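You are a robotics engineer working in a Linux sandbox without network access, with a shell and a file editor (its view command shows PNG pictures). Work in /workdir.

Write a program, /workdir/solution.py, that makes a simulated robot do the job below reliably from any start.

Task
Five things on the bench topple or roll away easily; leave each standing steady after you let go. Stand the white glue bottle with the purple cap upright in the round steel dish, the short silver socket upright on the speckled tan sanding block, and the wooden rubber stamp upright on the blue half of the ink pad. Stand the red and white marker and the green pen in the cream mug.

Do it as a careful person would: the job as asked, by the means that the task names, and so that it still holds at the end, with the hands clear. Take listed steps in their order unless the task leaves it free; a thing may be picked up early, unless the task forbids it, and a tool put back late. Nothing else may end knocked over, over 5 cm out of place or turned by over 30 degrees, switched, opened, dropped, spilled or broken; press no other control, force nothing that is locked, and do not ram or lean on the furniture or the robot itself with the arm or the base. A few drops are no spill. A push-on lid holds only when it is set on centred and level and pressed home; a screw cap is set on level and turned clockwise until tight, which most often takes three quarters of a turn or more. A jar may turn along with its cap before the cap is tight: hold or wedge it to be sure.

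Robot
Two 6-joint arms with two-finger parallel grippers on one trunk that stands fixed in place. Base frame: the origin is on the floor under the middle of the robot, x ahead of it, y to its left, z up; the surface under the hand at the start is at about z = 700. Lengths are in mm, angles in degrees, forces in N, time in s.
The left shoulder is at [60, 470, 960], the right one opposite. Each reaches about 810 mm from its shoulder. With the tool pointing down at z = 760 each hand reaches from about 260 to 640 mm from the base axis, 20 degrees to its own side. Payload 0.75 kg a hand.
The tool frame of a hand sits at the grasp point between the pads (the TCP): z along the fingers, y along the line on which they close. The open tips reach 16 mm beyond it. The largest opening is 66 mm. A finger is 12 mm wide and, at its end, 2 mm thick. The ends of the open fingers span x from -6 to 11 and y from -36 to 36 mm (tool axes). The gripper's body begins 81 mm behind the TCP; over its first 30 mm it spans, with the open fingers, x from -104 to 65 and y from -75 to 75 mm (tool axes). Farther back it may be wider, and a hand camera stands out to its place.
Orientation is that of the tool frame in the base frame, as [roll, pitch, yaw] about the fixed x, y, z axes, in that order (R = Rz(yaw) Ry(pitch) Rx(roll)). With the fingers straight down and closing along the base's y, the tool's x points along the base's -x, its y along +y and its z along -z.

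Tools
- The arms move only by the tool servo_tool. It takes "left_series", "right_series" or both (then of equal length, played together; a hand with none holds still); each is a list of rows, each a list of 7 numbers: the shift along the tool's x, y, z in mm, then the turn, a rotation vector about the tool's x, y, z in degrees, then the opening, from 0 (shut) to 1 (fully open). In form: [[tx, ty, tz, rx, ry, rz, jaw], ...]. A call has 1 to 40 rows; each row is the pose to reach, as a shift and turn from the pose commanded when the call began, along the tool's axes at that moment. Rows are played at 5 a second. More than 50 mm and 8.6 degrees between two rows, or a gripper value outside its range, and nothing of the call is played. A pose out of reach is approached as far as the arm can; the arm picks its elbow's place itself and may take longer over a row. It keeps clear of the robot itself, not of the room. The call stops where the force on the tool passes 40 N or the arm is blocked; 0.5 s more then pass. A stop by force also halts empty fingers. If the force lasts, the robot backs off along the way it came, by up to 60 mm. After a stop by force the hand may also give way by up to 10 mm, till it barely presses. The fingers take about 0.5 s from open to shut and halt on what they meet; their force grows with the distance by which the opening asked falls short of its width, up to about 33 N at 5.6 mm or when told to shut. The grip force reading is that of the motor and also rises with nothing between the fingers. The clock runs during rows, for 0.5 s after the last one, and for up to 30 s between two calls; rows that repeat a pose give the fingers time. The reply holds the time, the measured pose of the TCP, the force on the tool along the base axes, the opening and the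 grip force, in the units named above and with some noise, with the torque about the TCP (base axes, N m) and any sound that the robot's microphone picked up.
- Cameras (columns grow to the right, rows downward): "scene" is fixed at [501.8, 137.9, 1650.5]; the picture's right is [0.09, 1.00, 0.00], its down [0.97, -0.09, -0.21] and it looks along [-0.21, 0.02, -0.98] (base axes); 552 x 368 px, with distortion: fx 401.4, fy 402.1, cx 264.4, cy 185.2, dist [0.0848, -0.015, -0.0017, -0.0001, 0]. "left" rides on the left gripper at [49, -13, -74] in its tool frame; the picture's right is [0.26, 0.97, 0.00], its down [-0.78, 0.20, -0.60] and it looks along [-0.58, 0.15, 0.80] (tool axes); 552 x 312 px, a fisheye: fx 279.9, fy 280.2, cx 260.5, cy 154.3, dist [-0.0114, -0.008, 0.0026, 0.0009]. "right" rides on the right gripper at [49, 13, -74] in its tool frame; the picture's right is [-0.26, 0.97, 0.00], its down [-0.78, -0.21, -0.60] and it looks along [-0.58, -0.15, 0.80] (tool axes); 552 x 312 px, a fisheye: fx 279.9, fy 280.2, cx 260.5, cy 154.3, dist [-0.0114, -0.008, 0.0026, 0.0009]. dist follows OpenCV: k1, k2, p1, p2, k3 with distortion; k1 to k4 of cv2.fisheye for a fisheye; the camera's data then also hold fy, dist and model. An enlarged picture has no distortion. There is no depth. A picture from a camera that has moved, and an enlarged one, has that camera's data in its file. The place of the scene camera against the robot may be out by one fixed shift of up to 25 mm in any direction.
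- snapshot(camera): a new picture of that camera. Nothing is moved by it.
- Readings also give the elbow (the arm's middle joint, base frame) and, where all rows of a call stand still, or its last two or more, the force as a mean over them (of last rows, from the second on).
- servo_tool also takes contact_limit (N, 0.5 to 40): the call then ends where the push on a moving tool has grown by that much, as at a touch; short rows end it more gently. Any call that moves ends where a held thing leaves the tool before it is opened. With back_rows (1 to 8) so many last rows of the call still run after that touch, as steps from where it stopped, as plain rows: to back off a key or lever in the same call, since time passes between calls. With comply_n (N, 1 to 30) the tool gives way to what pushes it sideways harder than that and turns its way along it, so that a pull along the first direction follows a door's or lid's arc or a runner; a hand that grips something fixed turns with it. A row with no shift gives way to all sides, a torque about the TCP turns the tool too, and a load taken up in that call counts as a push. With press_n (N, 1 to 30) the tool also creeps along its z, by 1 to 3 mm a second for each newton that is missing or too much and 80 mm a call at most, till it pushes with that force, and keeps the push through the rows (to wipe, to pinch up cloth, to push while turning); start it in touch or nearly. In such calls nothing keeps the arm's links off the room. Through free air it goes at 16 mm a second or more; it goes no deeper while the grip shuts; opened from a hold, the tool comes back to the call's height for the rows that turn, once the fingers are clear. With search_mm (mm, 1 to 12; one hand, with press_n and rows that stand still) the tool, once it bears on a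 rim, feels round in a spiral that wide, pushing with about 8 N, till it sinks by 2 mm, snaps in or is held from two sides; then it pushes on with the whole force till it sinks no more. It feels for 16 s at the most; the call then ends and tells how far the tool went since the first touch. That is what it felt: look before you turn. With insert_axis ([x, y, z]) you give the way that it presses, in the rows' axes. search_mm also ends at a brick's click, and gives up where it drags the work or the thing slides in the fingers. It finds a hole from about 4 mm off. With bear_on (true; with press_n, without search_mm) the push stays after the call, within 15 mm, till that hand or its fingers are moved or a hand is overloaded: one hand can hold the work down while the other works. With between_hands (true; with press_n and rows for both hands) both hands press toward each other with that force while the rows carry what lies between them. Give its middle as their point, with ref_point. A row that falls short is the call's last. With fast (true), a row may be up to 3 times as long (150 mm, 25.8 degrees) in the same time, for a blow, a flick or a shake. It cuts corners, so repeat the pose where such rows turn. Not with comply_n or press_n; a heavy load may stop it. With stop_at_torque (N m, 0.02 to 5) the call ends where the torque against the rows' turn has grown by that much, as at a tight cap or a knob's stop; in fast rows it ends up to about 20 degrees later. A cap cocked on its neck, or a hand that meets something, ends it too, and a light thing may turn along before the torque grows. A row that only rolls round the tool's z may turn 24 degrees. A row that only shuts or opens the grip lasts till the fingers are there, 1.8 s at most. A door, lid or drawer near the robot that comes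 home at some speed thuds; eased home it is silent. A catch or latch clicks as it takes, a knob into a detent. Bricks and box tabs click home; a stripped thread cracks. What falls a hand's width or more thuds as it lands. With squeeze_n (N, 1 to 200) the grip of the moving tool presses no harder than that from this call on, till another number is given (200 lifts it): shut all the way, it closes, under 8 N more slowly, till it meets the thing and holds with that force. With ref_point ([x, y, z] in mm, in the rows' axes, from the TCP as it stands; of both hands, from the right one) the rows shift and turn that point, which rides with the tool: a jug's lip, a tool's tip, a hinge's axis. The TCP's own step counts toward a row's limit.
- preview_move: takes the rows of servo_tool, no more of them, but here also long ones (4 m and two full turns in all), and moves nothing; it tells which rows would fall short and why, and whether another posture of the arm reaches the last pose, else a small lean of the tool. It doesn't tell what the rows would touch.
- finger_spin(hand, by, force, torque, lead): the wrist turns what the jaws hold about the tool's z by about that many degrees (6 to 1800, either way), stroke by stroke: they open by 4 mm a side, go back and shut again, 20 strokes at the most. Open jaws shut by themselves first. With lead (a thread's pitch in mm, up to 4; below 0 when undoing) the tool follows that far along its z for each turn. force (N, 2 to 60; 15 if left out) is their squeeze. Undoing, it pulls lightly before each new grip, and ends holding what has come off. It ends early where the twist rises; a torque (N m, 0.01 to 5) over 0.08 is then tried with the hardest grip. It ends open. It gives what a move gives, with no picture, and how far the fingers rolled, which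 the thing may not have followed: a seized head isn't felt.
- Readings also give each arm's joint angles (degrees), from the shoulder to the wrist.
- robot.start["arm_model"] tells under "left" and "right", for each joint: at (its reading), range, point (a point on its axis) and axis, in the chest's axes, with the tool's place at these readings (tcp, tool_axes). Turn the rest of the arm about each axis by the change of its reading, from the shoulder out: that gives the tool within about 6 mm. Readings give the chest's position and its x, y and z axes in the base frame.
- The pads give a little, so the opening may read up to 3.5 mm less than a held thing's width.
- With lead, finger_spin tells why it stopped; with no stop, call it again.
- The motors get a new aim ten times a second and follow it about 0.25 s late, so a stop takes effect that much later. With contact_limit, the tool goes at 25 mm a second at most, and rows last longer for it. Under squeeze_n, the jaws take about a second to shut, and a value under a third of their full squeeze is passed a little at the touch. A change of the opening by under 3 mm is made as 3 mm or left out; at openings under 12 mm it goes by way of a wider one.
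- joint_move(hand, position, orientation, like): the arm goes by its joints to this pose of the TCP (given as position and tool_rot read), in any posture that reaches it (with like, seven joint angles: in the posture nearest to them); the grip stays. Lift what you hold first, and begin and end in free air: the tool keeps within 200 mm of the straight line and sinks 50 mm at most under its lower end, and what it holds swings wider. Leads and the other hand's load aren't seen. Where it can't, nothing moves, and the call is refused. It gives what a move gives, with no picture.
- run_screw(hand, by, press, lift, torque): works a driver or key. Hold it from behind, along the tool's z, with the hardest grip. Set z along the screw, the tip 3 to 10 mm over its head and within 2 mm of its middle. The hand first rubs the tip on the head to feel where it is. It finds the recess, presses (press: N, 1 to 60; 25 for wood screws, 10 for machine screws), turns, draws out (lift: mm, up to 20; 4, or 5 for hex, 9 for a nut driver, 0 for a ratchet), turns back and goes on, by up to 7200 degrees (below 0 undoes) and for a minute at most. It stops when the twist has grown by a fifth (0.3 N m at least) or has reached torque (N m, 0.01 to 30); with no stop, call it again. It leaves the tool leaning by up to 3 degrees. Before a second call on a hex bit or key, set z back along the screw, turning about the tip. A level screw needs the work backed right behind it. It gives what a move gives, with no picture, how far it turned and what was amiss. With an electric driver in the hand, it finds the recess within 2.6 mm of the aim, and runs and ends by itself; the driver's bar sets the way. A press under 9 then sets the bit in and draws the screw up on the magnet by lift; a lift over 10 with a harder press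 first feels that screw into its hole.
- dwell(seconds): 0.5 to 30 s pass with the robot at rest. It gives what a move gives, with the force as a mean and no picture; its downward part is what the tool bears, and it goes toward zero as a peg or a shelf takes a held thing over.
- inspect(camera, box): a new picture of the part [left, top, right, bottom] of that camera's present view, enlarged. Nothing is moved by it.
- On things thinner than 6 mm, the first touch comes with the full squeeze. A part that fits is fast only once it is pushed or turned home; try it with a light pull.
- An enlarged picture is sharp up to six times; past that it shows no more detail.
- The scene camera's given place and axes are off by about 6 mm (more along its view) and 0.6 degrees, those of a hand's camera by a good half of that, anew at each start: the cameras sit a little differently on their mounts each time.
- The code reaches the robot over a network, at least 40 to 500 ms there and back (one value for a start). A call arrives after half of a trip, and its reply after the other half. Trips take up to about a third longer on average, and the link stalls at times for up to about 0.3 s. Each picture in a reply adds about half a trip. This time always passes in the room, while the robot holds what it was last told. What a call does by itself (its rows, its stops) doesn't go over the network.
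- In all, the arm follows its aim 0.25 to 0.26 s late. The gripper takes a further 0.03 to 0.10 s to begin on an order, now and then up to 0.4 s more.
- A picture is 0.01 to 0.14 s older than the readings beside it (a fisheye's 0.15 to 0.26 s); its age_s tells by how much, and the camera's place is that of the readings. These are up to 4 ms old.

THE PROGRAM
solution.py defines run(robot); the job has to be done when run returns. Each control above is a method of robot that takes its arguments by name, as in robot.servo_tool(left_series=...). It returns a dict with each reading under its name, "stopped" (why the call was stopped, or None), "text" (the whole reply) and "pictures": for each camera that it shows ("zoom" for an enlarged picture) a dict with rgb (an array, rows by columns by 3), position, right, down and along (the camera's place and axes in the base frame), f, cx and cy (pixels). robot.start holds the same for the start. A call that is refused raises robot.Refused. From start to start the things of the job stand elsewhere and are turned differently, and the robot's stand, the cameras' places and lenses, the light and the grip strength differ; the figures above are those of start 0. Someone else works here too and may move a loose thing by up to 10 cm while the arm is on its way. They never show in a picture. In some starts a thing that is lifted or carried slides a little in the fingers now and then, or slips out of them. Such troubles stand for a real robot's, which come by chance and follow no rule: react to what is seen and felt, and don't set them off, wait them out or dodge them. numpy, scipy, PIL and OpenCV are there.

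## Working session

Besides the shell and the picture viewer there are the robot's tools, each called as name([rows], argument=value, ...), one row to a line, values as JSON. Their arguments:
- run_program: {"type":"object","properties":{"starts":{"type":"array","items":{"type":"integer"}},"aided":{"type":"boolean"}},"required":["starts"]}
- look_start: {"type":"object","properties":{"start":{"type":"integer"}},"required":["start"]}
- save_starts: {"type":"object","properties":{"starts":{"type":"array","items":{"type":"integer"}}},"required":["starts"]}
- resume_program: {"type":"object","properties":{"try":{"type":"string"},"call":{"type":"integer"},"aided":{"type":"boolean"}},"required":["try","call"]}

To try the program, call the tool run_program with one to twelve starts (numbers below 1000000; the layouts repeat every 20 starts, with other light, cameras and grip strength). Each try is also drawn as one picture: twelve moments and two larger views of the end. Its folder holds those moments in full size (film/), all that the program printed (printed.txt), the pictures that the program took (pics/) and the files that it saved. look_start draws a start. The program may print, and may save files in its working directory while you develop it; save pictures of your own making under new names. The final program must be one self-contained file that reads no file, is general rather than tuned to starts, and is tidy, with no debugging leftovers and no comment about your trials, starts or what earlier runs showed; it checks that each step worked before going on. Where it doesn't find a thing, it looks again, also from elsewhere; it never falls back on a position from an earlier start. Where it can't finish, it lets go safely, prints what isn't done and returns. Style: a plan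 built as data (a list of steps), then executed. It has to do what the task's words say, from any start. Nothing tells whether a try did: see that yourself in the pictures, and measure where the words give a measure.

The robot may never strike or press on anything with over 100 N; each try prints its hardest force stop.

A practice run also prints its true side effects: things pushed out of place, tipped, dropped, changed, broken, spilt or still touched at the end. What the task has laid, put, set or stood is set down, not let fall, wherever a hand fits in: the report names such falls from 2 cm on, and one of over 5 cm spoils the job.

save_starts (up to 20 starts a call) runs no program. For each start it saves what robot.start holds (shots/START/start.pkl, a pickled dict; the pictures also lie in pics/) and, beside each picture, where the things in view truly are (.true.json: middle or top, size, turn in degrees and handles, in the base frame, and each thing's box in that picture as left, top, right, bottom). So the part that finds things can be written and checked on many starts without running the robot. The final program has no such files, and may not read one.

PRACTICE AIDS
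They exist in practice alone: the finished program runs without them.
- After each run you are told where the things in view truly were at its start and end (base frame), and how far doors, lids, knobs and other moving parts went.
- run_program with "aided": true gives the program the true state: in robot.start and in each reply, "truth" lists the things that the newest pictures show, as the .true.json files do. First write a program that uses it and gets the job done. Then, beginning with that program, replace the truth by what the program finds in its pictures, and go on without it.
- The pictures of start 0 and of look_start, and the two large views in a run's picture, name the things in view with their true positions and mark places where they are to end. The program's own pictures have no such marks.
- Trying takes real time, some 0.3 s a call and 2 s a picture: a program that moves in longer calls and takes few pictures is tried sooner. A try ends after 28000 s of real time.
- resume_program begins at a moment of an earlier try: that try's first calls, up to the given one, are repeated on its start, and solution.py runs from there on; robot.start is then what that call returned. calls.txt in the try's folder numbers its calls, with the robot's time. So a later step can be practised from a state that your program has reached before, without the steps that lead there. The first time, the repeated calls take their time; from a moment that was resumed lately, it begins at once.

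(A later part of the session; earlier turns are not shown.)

View /workdir/v/h.png

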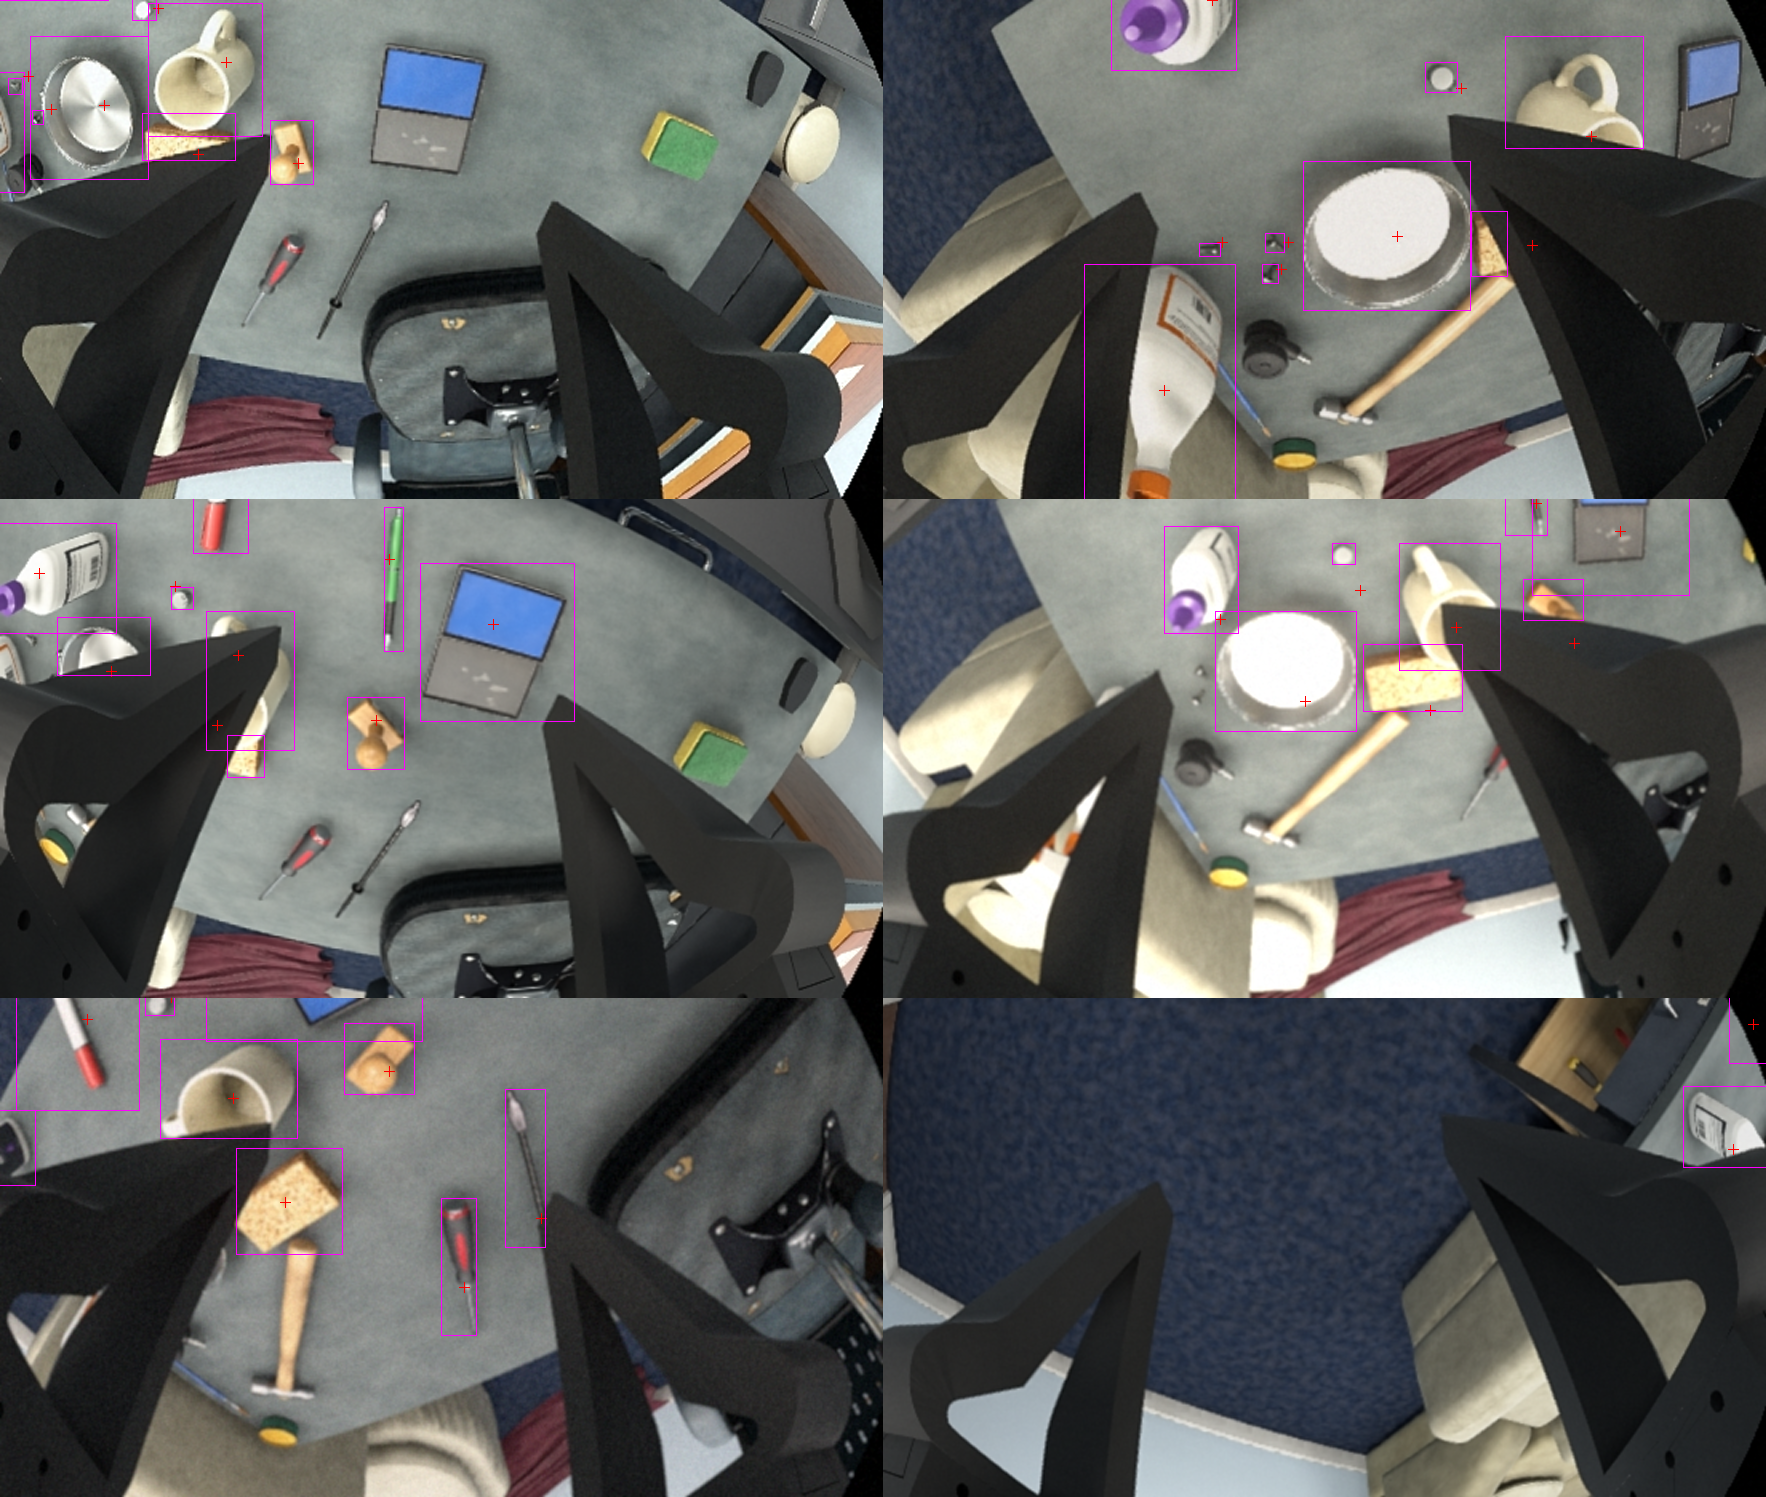

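```bash
cd /workdir; mkdir -p dev; cat > dev/kin.py <<'E'
import numpy as np, cv2, pickle
from scipy.spatial.transform import Rotation as Rot
def unit(v): v=np.asarray(v,float); return v/np.linalg.norm(v)
def rpy(a): return Rot.from_euler('xyz',a,degrees=True).as_matrix()
def to_rpy(R): return [float(v) for v in Rot.from_matrix(R).as_euler('xyz',degrees=True)]
def rotv(v): return Rot.from_rotvec(np.radians(v)).as_matrix()
def to_rotv(R): return np.degrees(Rot.from_matrix(R).as_rotvec())
def pose(R,p):
    T=np.eye(4); T[:3,:3]=R; T[:3,3]=p; return T
DOWN=np.diag([-1.,1,-1])
def ori(yaw,tilt=0,side=0): return rotv([0,0,yaw])@rotv([0,-tilt,0])@rotv([side,0,0])@DOWN
def ik(hand,T):
    s=1 if hand=='right' else -1
    S=np.array([60,-470.*s,960]); L1,L2=305.9,300.
    d=T[:3,3]-199.8*T[:3,2]-S; h=np.arctan2(d[1],d[0]); r=np.hypot(d[0],d[1]); D=np.linalg.norm(d)
    if D>L1+L2: return None
    b=np.arctan2(r,d[2]); a1=b-np.arccos((L1**2+D*D-L2**2)/(2*L1*D)); a2=b+np.arccos((L2**2+D*D-L1**2)/(2*L2*D))
    F=rotv([0,0,np.degrees(h)])@rotv([0,np.degrees(a2),0])
    M=F.T@T[:3,:3]
    a,bb,c=Rot.from_matrix(M).as_euler('ZYZ',degrees=True)
    j2=np.degrees(a1)-11.23
    return np.array([s*np.degrees(h),j2,0,np.degrees(a2)-j2,s*a,bb,s*c])
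def meas(r,h): return pose(rpy(r[h+'_tool_rot']),r[h+'_position'])
class Rec:
    def __init__(s,robot): s.r=robot; s.log=[('start',{},robot.start)]; s.last=dict(robot.start); s.start=robot.start; s.Refused=robot.Refused
    def __getattr__(s,n):
        f=getattr(s.r,n)
        def g(**k):
            o=f(**k); s.log.append((n,k,o)); s.last.update(o); return o
        return g
    def save(s): pickle.dump(s.log,open('log.pkl','wb'))
def rows_to(A,B,jaw,step=25,turn=6,hold=0):
    D=np.linalg.inv(A)@B; t=D[:3,3]; w=to_rotv(D[:3,:3])
    n=max(1,int(np.ceil(max(np.linalg.norm(t)/step,np.linalg.norm(w)/turn))))
    rows=[[*map(float,t*k/n),*map(float,w*k/n),jaw] for k in range(1,n+1)]
    return rows+[rows[-1]]*hold
E
cat > dev/p1.py <<'E'
def run(robot):
    R=Rec(robot)
    try: go(R)
    finally: R.save()
def show(R,h,T):
    M=meas(R.last,h); print('  t',R.last['time'],'err',(M[:3,3]-T[:3,3]).round(1),to_rotv(M[:3,:3]@T[:3,:3].T).round(2),'F',R.last[h+'_ft_force'],'q',R.last[h+'_joint angles'], R.last['stopped'])
def go(R):
    for h in ('left','right'): print(ik(h,meas(R.last,h)).round(1),R.last[h+'_joint angles'])
    for h,s in (('left',1),('right',-1)):
        T=pose(ori(0),[330,s*520,1100])
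        o=R.joint_move(hand=h,position=list(T[:3,3]),orientation=to_rpy(T[:3,:3])); show(R,h,T)
    print(o['text']); print(o.keys())
    o=R.snapshot(camera='scene'); print(o['text']); print(o.keys())
    for t in o['truth'] if isinstance(o['truth'],list) else o['truth']['things']:
        print(t)
    for b in ([160,170,298,262],[250,170,388,262],[170,250,308,342],[260,250,398,342]):
        o=R.inspect(camera='scene',box=b)
    print(o['text']); print({k:(v if k!='rgb' else v.shape) for k,v in o['pictures']['zoom'].items()})
    h='left'
    for p,yaw,tilt in (([400,200,950],0,0),([386,184,850],0,0),([386,184,780],0,0),([386,184,780],-40,20),([450,184,900],-40,20),([488,170,880],-40,0)):
        T=pose(ori(yaw,tilt),p)
        for k in range(2):
            o=R.servo_tool(left_series=rows_to(meas(R.last,h),T,1.0,hold=2)); show(R,h,T)
        print(list(o['pictures']))
        o=R.inspect(camera=h,box=[130,30,430,200])
    print(o['text']); print({k:(v if k!='rgb' else v.shape) for k,v in o['pictures']['zoom'].items()})
    o=R.preview_move(left_series=rows_to(meas(R.last,h),pose(ori(0),[200,170,720]),1.0,step=50)); print(o)
    o=R.servo_tool(left_series=[[0,0,0,0,0,0,0]]); print(o['text'])
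    o=R.servo_tool(left_series=[[0,0,0,0,0,0,0.5]]); print(o['text'])
E
cat dev/kin.py dev/p1.py > solution.py
```

```text
(no output)
```

run_program(starts=[0], aided=true)

```text
start 0: the program ran to its end; ended at 28 s after 28 calls; force stops 0; side effects: none; picture: runs/002_start0/film.png
truly, at the start (base frame, mm): glue bottle middle [369.0, -38.0, 787.0], turned -178.0 degrees; screw dish top [550.0, 10.0, 714.0], turned -90.0 degrees; 19 mm socket middle [386.0, 184.0, 714.0], turned 153.0 degrees; sanding block middle [600.0, 150.0, 715.0], turned -90.0 degrees; rubber stamp middle [604.0, 279.0, 739.0], turned -121.0 degrees; ink pad top [392.0, 383.0, 714.0], turned -120.0 degrees; marker pen middle [309.0, 90.0, 709.0], turned -107.0 degrees; mug middle [488.0, 170.0, 747.0], turned 0.0 degrees; pen middle [288.0, 251.0, 705.0], turned 99.0 degrees; ink pad middle [423.0, 365.0, 708.0], turned -120.0 degrees; spray bottle trigger middle [544.0, -216.0, 925.0], turned to -0.0 degrees (shut 0.0, open 20.0); steel parts dish middle [550.0, 10.0, 721.0], turned -90.0 degrees; spare plate screw middle [544.0, -92.0, 704.0], turned -70.0 degrees; spray bottle middle [580.0, -210.0, 835.0], turned 10.0 degrees; spare plate screw middle [528.0, -154.0, 704.0], turned 170.0 degrees
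truly, at the end (base frame, mm): glue bottle middle [369.0, -38.0, 787.0], turned -178.0 degrees; screw dish top [550.0, 10.0, 714.0], turned -90.0 degrees; 19 mm socket middle [386.0, 184.0, 714.0], turned 153.0 degrees; sanding block middle [600.0, 150.0, 715.0], turned -90.0 degrees; rubber stamp middle [604.0, 279.0, 739.0], turned -121.0 degrees; ink pad top [392.0, 383.0, 714.0], turned -120.0 degrees; marker pen middle [309.0, 90.0, 709.0], turned -107.0 degrees; mug middle [488.0, 170.0, 747.0], turned 0.0 degrees; pen middle [288.0, 251.0, 705.0], turned 99.0 degrees; steel parts dish middle [550.0, 10.0, 721.0], turned -90.0 degrees; ink pad middle [423.0, 365.0, 708.0], turned -120.0 degrees; parts drawer middle [417.0, 80.0, 591.0], slid to 0.0 (shut 0.0, open 330.0); spare plate screw middle [544.0, -92.0, 704.0], turned -70.0 degrees; cross-head screwdriver middle [803.0, 256.0, 711.0], turned -22.0 degrees; spare plate screw middle [574.0, -108.0, 704.0], turned 40.0 degrees; spare plate screw middle [528.0, -154.0, 704.0], turned 170.0 degrees
truly, parts that move: spray bottle trigger turns from 0 (shut) to 20 (open) degrees: -0 at the start, -0 to -0 on the way, -0 at the end; parts drawer slides from 0 (shut) to 330 (open) mm: 0 at the start, 0 to 0 on the way, 0 at the end
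, 16.0], 'yaw': -120.0, 'tilt': 0, 'foot_top_z': [700.0, 716.0]}, {'name': 'parts drawer', 'centre': [417.0, 80.0, 591.0], 'handles': [[220.0, 80.0, 605.0]], 'moves': 'slides', 'axis': [-1.0, 0.0, 0.0], 'now': 0.0, 'shut_open': [0.0, 330.0]}, {'name': 'spare plate screw', 'centre': [544.0, -92.0, 704.0], 'size': [13.0, 11.0, 20.0], 'yaw': -70.0, 'tilt': 80, 'foot_top_z': [697.0, 712.0]}, {'name': 'cross-head screwdriver', 'centre': [803.0, 256.0, 711.0], 'size': [222.0, 31.0, 31.0], 'yaw': -22.0, 'tilt': 3, 'foot_top_z': [690.0, 732.0]}, {'name': 'spare plate screw', 'centre': [574.0, -108.0, 704.0], 'size': [13.0, 11.0, 20.0], 'yaw': 40.0, 'tilt': 80, 'foot_top_z': [697.0, 712.0]}, {'name': 'spare plate screw', 'centre': [528.0, -154.0, 704.0], 'size': [13.0, 11.0, 20.0], 'yaw': 170.0, 'tilt': 80, 'foot_top_z': [697.0, 712.0]}], 'pictures': {}}
time: 26.7
left_position: [488.4, 168.2, 882.3]
left_tool_rot: [-179.8, 0.2, 140.0]
left_ft_force: [0.9, -1.4, 4.5]
left_mean force: [-0.58, -0.3, 4.61]
left_ft_torque: [0.27, 0.25, -0.02]
left_finger_gap: 0.0
left_grip_force: 25.0
left_joint angles: [35.1, 38.5, 0.0, 66.1, 0.2, 75.2, -5.0]
left_elbow: [251.1, 336.1, 1158.0]
right_position: [331.8, -519.8, 1093.0]
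right_tool_rot: [179.8, -1.5, 179.7]
right_ft_force: [5.1, -1.6, 1.1]
right_mean force: [5.63, -0.52, 1.15]
right_ft_torque: [0.09, 0.07, 0.02]
right_finger_gap: 66.1
right_grip_force: 0.0
right_joint angles: [-10.3, -14.5, 0.0, 99.2, 0.0, 96.8, -10.1]
right_elbow: [43.1, -467.2, 1264.9]
left joints allow a turn about the tool's z of: [170.0, -180.0]
chest position: [-0.1, 0.2, 960.0]
chest axes: [[1.0, 0.0, 0.0], [0.0, 1.0, 0.0], [0.0, 0.0, 1.0]]
time: 28.1
left_position: [488.3, 168.2, 882.2]
left_tool_rot: [-179.8, 0.2, 140.0]
left_ft_force: [-5.8, 3.6, -1.7]
left_mean force: [-0.27, -0.05, -0.5]
left_ft_torque: [-0.31, -0.27, -0.02]
left_finger_gap: 33.1
left_grip_force: 0.1
left_joint angles: [35.1, 38.5, 0.0, 66.1, 0.2, 75.2, -5.0]
left_elbow: [251.1, 336.1, 1158.0]
right_position: [331.6, -519.7, 1093.4]
right_tool_rot: [179.8, -1.4, 179.7]
right_ft_force: [5.7, -1.1, 1.5]
right_mean force: [5.52, -0.5, 1.43]
right_ft_torque: [0.04, 0.09, -0.05]
right_finger_gap: 66.1
right_grip_force: 0.0
right_joint angles: [-10.3, -14.5, 0.0, 99.2, 0.0, 96.8, -10.1]
right_elbow: [43.1, -467.2, 1264.9]
left joints allow a turn about the tool's z of: [170.0, -180.0]
chest position: [-0.1, 0.2, 960.0]
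chest axes: [[1.0, 0.0, 0.0], [0.0, 1.0, 0.0], [0.0, 0.0, 1.0]]
```

```bash
cd /workdir; ls runs/002_start0 runs/002_start0/pics | head -80; cut -c1-420 runs/002_start0/printed.txt | grep -v "^{'name'" | grep -v -E "^(right_|left_|chest)" | head -60; cat runs/002_start0/calls.txt | cut -c1-150 | head -8
```

```text
runs/002_start0:
calls.txt
film
film.png
log.pkl
pics
printed.txt
solution.py

runs/002_start0/pics:
000_left.json
000_left.png
000_right.json
000_right.png
000_scene.json
000_scene.png
003_scene.json
003_scene.png
004_zoom.json
004_zoom.png
005_zoom.json
005_zoom.png
006_zoom.json
006_zoom.png
007_zoom.json
007_zoom.png
011_zoom.json
011_zoom.png
014_zoom.json
014_zoom.png
018_zoom.json
018_zoom.png
021_zoom.json
021_zoom.png
025_zoom.json
025_zoom.png
028_zoom.json
028_zoom.png
[23.3  2.8  0.  93.   0.1 84.9 23.2] [23.3, 2.8, 0.0, 92.9, 0.0, 84.9, 23.2]
[ 63.7  40.5   0.   29.3  -0.  110.9  63.6] [63.7, 40.5, 0.0, 29.4, 0.0, 110.9, 63.6]
  t 1.4 err [ 5.4 -0.5 -7.4] [-0.1  1.   0.1] F [13.7, 1.5, 6.2] q [-10.1, -14.1, 0.0, 99.0, -0.1, 96.2, -10.1] None
  t 3.6 err [ 3.9  1.  -7.1] [ 0.3  1.7 -0.1] F [13.1, -1.0, 7.5] q [-10.1, -13.9, 0.0, 98.7, 0.0, 97.0, -10.0] None
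time: 3.6
dict_keys(['stopped', 'text', 'time', 'left_position', 'left_tool_rot', 'left_ft_force', 'left_ft_torque', 'left_finger_gap', 'left_grip_force', 'left_joint angles', 'left_elbow', 'right_position', 'right_tool_rot', 'right_ft_force', 'right_ft_torque', 'right_finger_gap', 'right_grip_force', 'right_joint angles', 'right_elbow', 'chest position', 'chest axes', 'truth', 'pictures'])
taken
dict_keys(['stopped', 'text', 'taken', 'truth', 'pictures'])
4.04 times; it has an f, cx and cy of its own
{'position': array([ 501.8,  137.9, 1650.5]), 'right': array([0.094 , 0.9956, 0.    ]), 'down': array([ 0.9728, -0.0919, -0.2127]), 'along': array([-0.2117,  0.02  , -0.9771]), 'f': 1622.1, 'cx': 17.6, 'cy': -256.6, 'age_s': 0.065, 'rgb': (372, 552, 3)}
  t 8.0 err [-7.9  3.1  3.2] [ 0.7 -0.1 -0.2] F [-12.2, 11.1, -2.6] q [39.1, 15.6, 0.0, 89.8, -0.6, 74.9, 39.0] None
  t 9.2 err [ 0.1 -2.3 -0.7] [ 0.5 -0.2 -0.2] F [-14.9, 10.4, -2.2] q [38.9, 17.5, 0.0, 87.8, -0.5, 74.9, 38.8] None
[]
  t 11.2 err [ 6.1 -1.7  6.5] [-0.7 -0.7 -0. ] F [3.7, -2.9, 6.2] q [40.8, 24.3, 0.0, 96.3, 0.1, 58.4, 40.7] None
  t 12.4 err [ 0.5 -0.4 -1.2] [-0.5 -0.1 -0.1] F [4.0, -2.4, 5.9] q [41.1, 24.6, 0.0, 97.5, 0.4, 57.6, 40.8] None
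[]
  t 14.0 err [-2.9  1.6  0.7] [0.2 0.2 0.4] F [4.2, -2.0, 6.2] q [41.4, 32.1, 0.0, 100.3, 0.0, 48.0, 41.7] None
  t 15.2 err [-3.7  2.5 -2.5] [ 0.5  0.5 -0.2] F [-10.2, 7.9, 5.1] q [41.4, 32.5, 0.0, 100.3, 0.0, 47.9, 41.1] None
[]
  t 17.8 err [ -0.4  -1.2 -13.6] [1.1  1.17 0.13] F [10.2, -12.0, -7.9] q [41.7, 27.9, 0.0, 115.6, -2.2, 18.1, 3.7] None
  t 19.0 err [ 0.6 -0.4 -1.6] [-0.14  0.12 -0.17] F [10.9, -11.5, -8.3] q [41.4, 25.7, 0.0, 116.8, -0.9, 17.5, 2.0] None
[]
  t 21.2 err [-3.8  3.6 -3.6] [ 0.1   0.7  -0.03] F [-3.2, 0.4, -10.1] q [35.4, 17.8, 0.0, 100.6, 2.9, 42.4, -6.5] None
  t 22.4 err [1.4 1.8 1.5] [-0.12 -0.29 -0.07] F [-3.2, 3.4, -6.5] q [35.4, 17.8, 0.0, 99.7, 2.3, 42.4, -6.1] None
[]
  t 24.2 err [ 1.6 -4.3 17.7] [-0.98 -1.79  0.01] F [-20.3, 14.4, -3.2] q [35.4, 36.7, 0.0, 66.4, -0.2, 74.9, -4.6] None
  t 25.4 err [ 0.5 -1.9  2.7] [-0.27 -0.17 -0.  ] F [-4.8, 3.0, 3.1] q [35.1, 38.4, 0.0, 66.1, 0.1, 75.2, -4.9] None
[]
1.51 times; it has an f, cx and cy of its own
{'position': array([442.7, 189.8, 956.5]), 'right': array([ 0.4257,  0.9049, -0.0036]), 'down': array([ 0.7248, -0.3386,  0.5999]), 'along': array([ 0.5416, -0.258 , -0.8   ]), 'f': 421.3, 'cx': 230.6, 'cy': 353.4, 'age_s': 0.204, 'rgb': (552, 552, 3)}
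{'stopped': None, 'text': "left hand would fall short: row 7 (row 7: the arm would meet the robot's body; short by 47.0 mm and 6.0 degrees; no clear posture reaches the last pose from here; it does with the tool turned by [0.0, 30.0, 0.0] degrees about the base axes)", 'left hand would fall short': "row 7 (row 7: the arm would meet the robot's body; short by 47.0 mm and 6.0 degrees; no clear posture reaches the last 
time: 26.7
left joints allow a turn about the tool's z of: [170.0, -180.0]
time: 28.1
left joints allow a turn about the tool's z of: [170.0, -180.0]
1 1.4 s joint_move
2 3.6 s joint_move
3 3.7 s snapshot
4 3.8 s inspect
5 3.9 s inspect
6 3.9 s inspect
7 4.0 s inspect
8 8.0 s servo_tool
```

```bash
cd /workdir; cat > mont.py <<'E'
import sys,cv2,numpy as np
def mont(ims,cols,out,scale=1.0,labels=None):
    ims=[cv2.resize(i,None,fx=scale,fy=scale,interpolation=cv2.INTER_AREA if scale<1 else cv2.INTER_CUBIC) if scale!=1 else i for i in ims]
    H=max(i.shape[0] for i in ims); W=max(i.shape[1] for i in ims); rows=-(-len(ims)//cols)
    M=np.zeros((rows*H,cols*W,3),np.uint8)
    for k,i in enumerate(ims):
        y,x=k//cols*H,k%cols*W; M[y:y+i.shape[0],x:x+i.shape[1]]=i
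        if labels: cv2.putText(M,str(labels[k]),(x+4,y+16),0,.5,(0,255,255),1)
    cv2.imwrite(out,M)
if __name__=='__main__':
    cols=int(sys.argv[1]); sc=float(sys.argv[2]); fs=sys.argv[3:]
    mont([cv2.imread(f) for f in fs],cols,'v/m.png',sc,[f.split('/')[-1][:-4] for f in fs])
E
python3 mont.py 3 1 runs/002_start0/pics/{003_scene,004_zoom,005_zoom,006_zoom,007_zoom,011_zoom,014_zoom,018_zoom,028_zoom}.png
```

```text
(no output)
```

View /workdir/v/m.png

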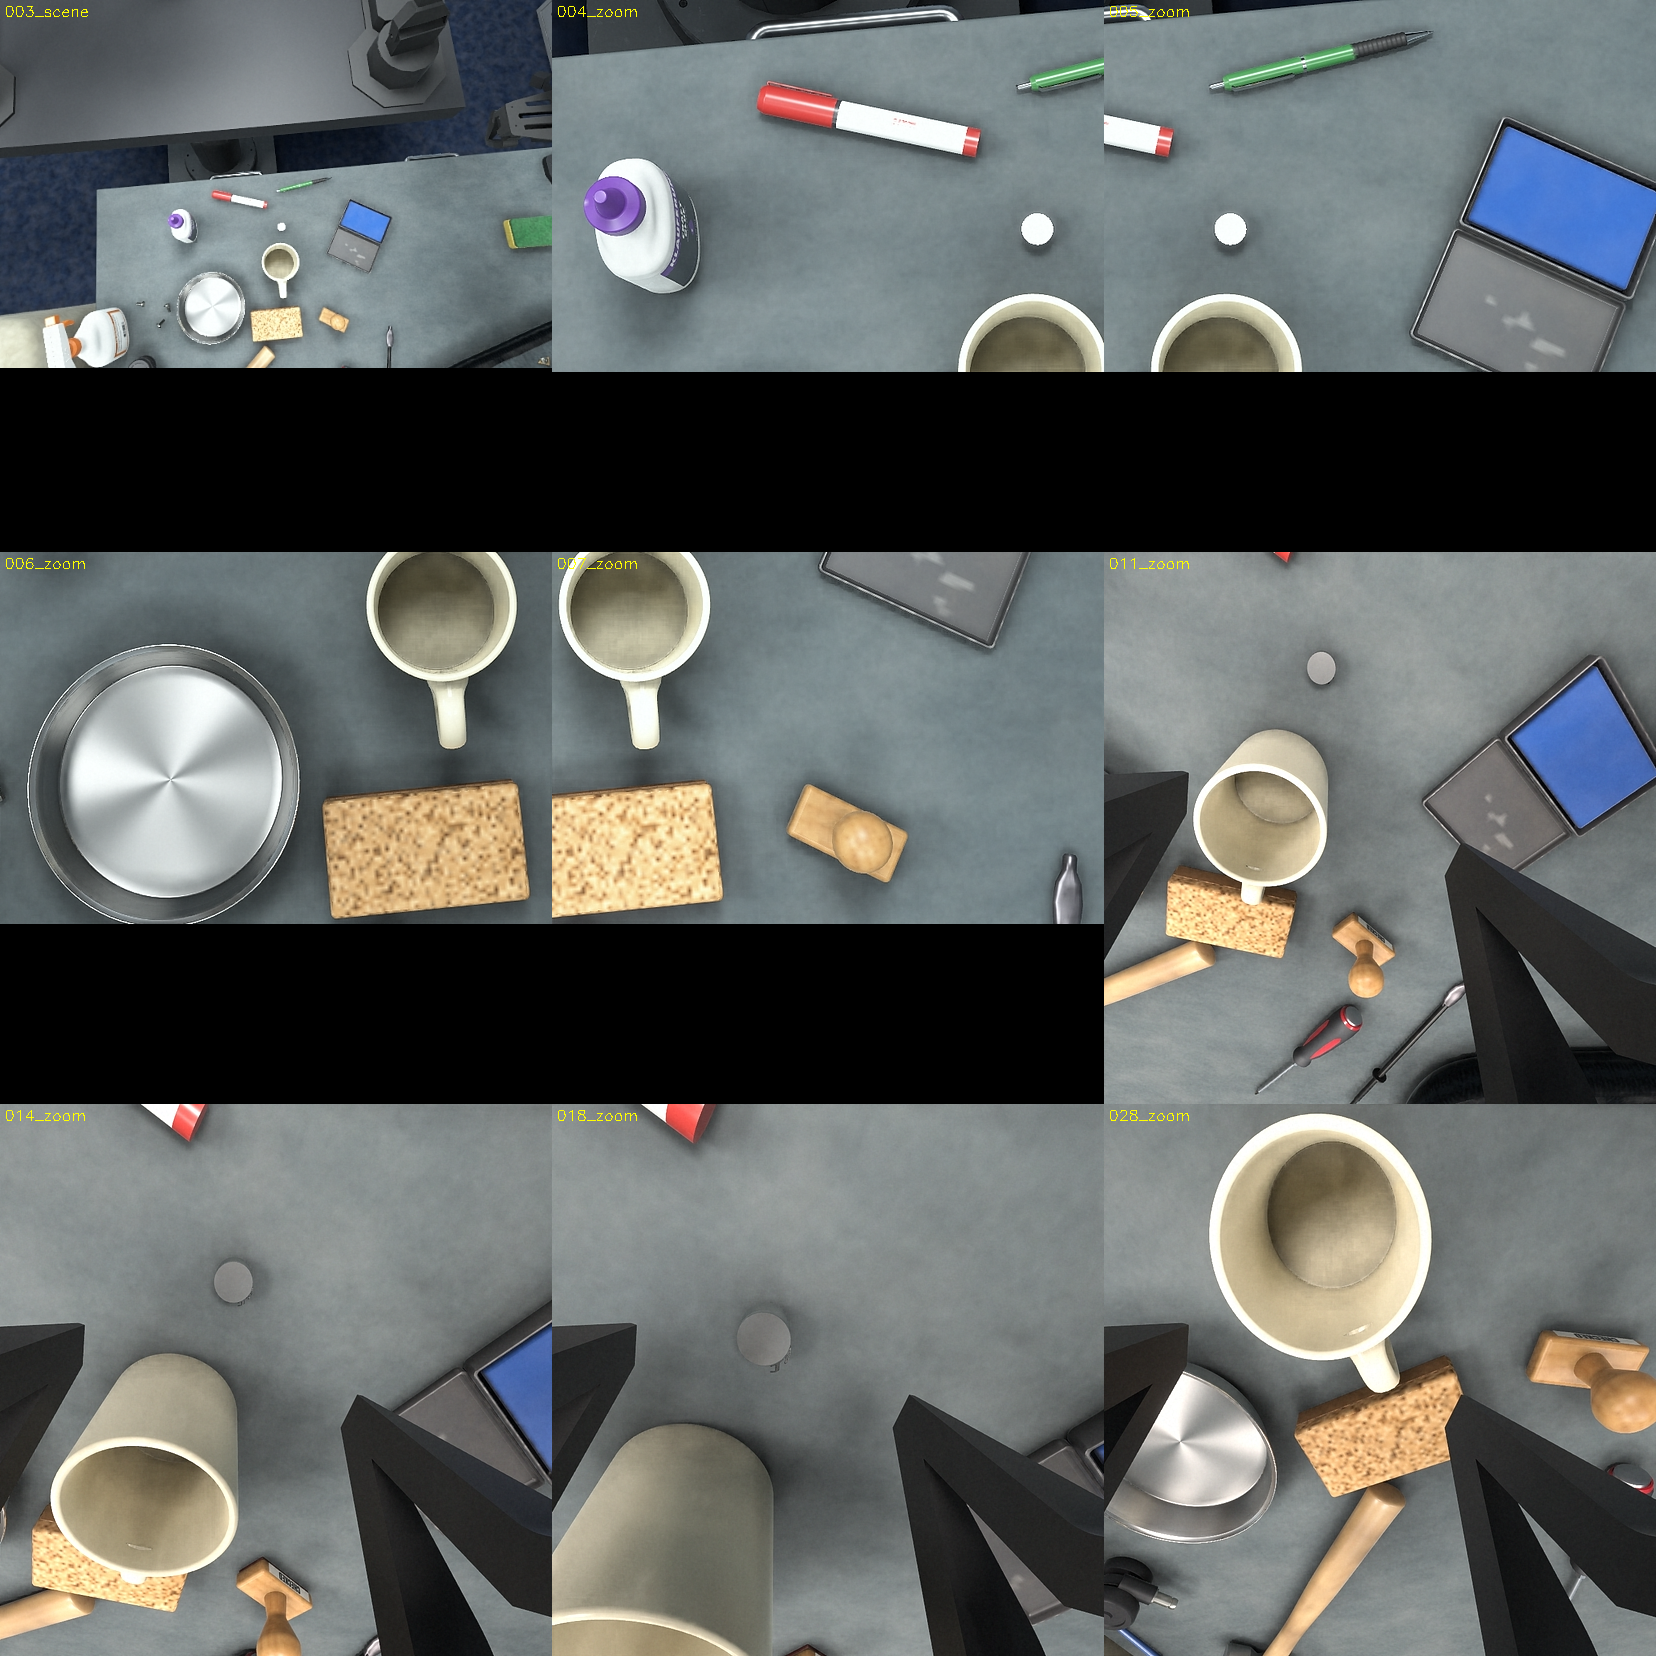

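```bash
cd /workdir; cat > dev/cam.py <<'E'
import numpy as np, cv2
class View:
    def __init__(s,p):
        s.rgb=p['rgb']; s.R=np.array([p['right'],p['down'],p['along']],float).T
        U,_,V=np.linalg.svd(s.R); s.R=U@V
        s.p=np.array(p['position'],float); s.f=np.array([p['f'],p.get('fy',p['f'])]); s.c=np.array([p['cx'],p['cy']]); s.model=p.get('model'); s.dist=p.get('dist')
    def project(s,X):
        Y=(np.asarray(X,float)-s.p)@s.R; z=np.maximum(Y[...,2:],1e-3); xy=Y[...,:2]/z
        if s.model=='fisheye':
            r=np.linalg.norm(Y[...,:2],axis=-1,keepdims=True)+1e-9; th=np.arctan2(r,Y[...,2:]); k=s.dist; t2=th*th
            xy=Y[...,:2]/r*th*(1+t2*(k[0]+t2*(k[1]+t2*(k[2]+t2*k[3]))))
        elif s.model=='radial':
            k1,k2,p1,p2,k3=s.dist; x,y=xy[...,0],xy[...,1]; r2=np.minimum(x*x+y*y,2); g=1+r2*(k1+r2*(k2+r2*k3))
            xy=np.stack([x*g+2*p1*x*y+p2*(r2+2*x*x),y*g+p1*(r2+2*y*y)+2*p2*x*y],-1)
        return xy*s.f+s.c
    def ortho(s,x0,y0,nx,ny,res,z=700):
        g=np.stack(np.broadcast_arrays(x0+res*np.arange(nx)[:,None],y0+res*np.arange(ny)[None],z),-1)
        u=s.project(g).astype(np.float32); H,W=s.rgb.shape[:2]
        ok=(u[...,0]>1)&(u[...,1]>1)&(u[...,0]<W-2)&(u[...,1]<H-2)
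        return cv2.remap(s.rgb,u[...,0],u[...,1],cv2.INTER_LINEAR),ok
E
cat > t1.py <<'E'
import pickle,sys; sys.path.insert(0,'dev')
from cam import *; from mont import mont
L=pickle.load(open('runs/002_start0/log.pkl','rb'))
Z=[View(o['pictures']['zoom']) for n,k,o in L if n=='inspect']
S=View(L[3][2]['pictures']['scene'])
def bp(im,ok):
    g=np.log(im.astype(np.float32).mean(2)+5); m=ok.astype(np.float32)
    G=lambda a,s:cv2.GaussianBlur(a*m,(0,0),s)/(cv2.GaussianBlur(m,(0,0),s)+1e-6)
    return np.clip(128+(G(g,1.2)-G(g,6))*3000,0,255).astype(np.uint8)*ok
ims=[]
for v in [S,Z[1],Z[4],Z[5],Z[6],View(L[0][2]['pictures']['left'])]:
    im,ok=v.ortho(240,50,400,400,1.0); ims.append(cv2.cvtColor(bp(im,ok),cv2.COLOR_GRAY2BGR))
mont(ims,3,'v/m.png',1.2)
E
python3 t1.py
```

```text
(no output)
```

View /workdir/v/m.png

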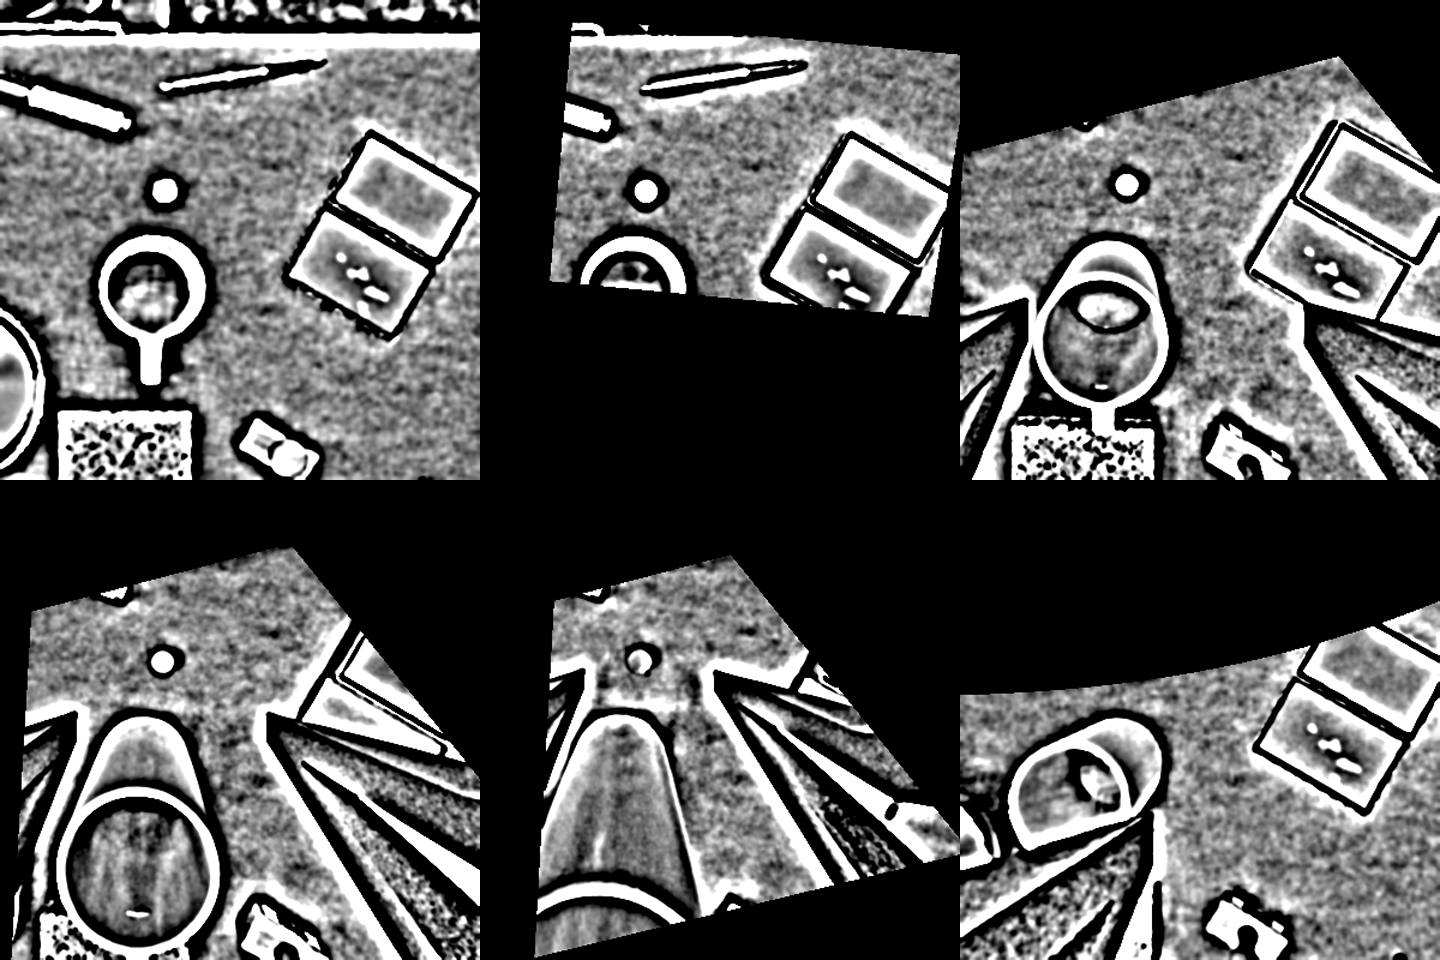

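View /workdir/runs/002_start0/film.png

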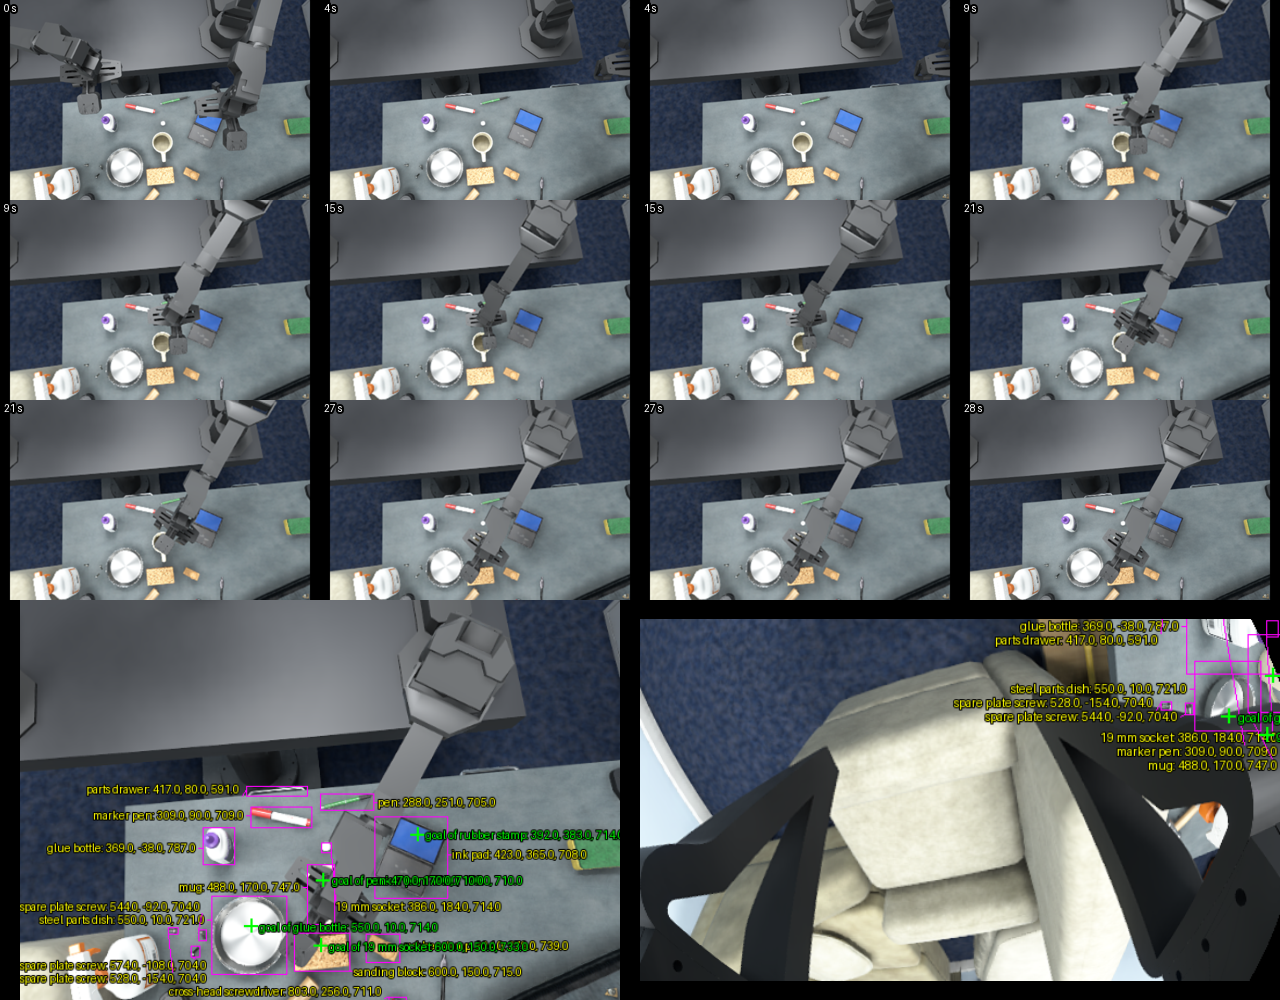

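```bash
cd /workdir; ls -la runs/002_start0/film | head -20; df -h . | tail -1; du -sh runs/002_start0
```

```text
total 2832
drwxr-xr-x 2 agent agent   4096 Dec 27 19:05 .
drwxr-xr-x 4 agent agent   4096 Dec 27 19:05 ..
-rw-r--r-- 1 agent agent 264031 Jan  1  1970 00_0s.png
-rw-r--r-- 1 agent agent 255271 Jan  1  1970 01_4s.png
-rw-r--r-- 1 agent agent 255271 Jan  1  1970 02_4s.png
-rw-r--r-- 1 agent agent 230795 Jan  1  1970 03_9s.png
-rw-r--r-- 1 agent agent 230795 Jan  1  1970 04_9s.png
-rw-r--r-- 1 agent agent 228970 Jan  1  1970 05_15s.png
-rw-r--r-- 1 agent agent 228970 Jan  1  1970 06_15s.png
-rw-r--r-- 1 agent agent 231013 Jan  1  1970 07_21s.png
-rw-r--r-- 1 agent agent 231013 Jan  1  1970 08_21s.png
-rw-r--r-- 1 agent agent 228045 Jan  1  1970 09_27s.png
-rw-r--r-- 1 agent agent 228045 Jan  1  1970 10_27s.png
-rw-r--r-- 1 agent agent 256844 Jan  1  1970 11_28s.png
/dev/vda        252G  1.4G   80G   2% /
19M	runs/002_start0
```

```bash
cd /workdir; cat > dev/p2.py <<'E'
def run(robot):
    R=Rec(robot)
    try: go(R)
    finally: R.save()
def go(R):
    cmd={}
    for h,s in (('left',1),('right',-1)):
        T=pose(ori(0),[230,s*520,1100]); cmd[h]=T
        o=R.joint_move(hand=h,position=list(T[:3,3]),orientation=to_rpy(T[:3,:3]))
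    def mv(h,T,hold=2,**k):
        rows=rows_to(cmd[h],T,1.0,hold=hold,**k)
        o=R.servo_tool(**{h+'_series':rows}); cmd[h]=T; R.log[-1]=('servo_tool',dict(hand=h,cmd=T),o)
        M=meas(o,h); print(h,'t',o['time'],'err',(M[:3,3]-T[:3,3]).round(1),'dq',(ik(h,M)-ik(h,T)).round(2)[[0,1,3,4,5,6]],'F',o[h+'_ft_force'],o['stopped'])
    R.snapshot(camera='scene')
    for j in range(3):
        for i in range(3): R.inspect(camera='scene',box=[i*184,j*122,i*184+184,j*122+124])
    mv('left',pose(ori(0,30),[300,470,1100]));R.snapshot(camera='left')
    mv('left',pose(ori(10,60),[400,470,1100]));R.snapshot(camera='left')
    mv('left',pose(ori(0,0),[300,400,1050]))
    mv('right',pose(ori(30,50),[400,-350,1100]));R.snapshot(camera='right')
    mv('right',pose(ori(0,0),[230,-520,1100]))
    rng=np.random.default_rng(1)
    for h,s in (('left',1),('right',-1)):
        for k in range(8):
            T=pose(ori(-s*rng.uniform(10,70),rng.uniform(0,35)),[rng.uniform(330,450),s*rng.uniform(0,200)+60,rng.uniform(920,960)])
            mv(h,T); R.snapshot(camera=h)
            if k%4==0:
                o=R.dwell(seconds=3); print('dwell',(meas(o,h)[:3,3]-T[:3,3]).round(1))
                for d in (2,2,2,2,4,4,-2,-2,-2,-2,-4,-4,-4):
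                    T=T.copy(); T[2 if k==0 else 0,3]+=d; mv(h,T,hold=1)
                R.snapshot(camera=h)
        mv(h,pose(ori(0),[300,s*300,1080])); mv(h,pose(ori(0),[230,s*520,1100]))
E
cat dev/kin.py dev/p2.py > solution.py
```

```text
(no output)
```

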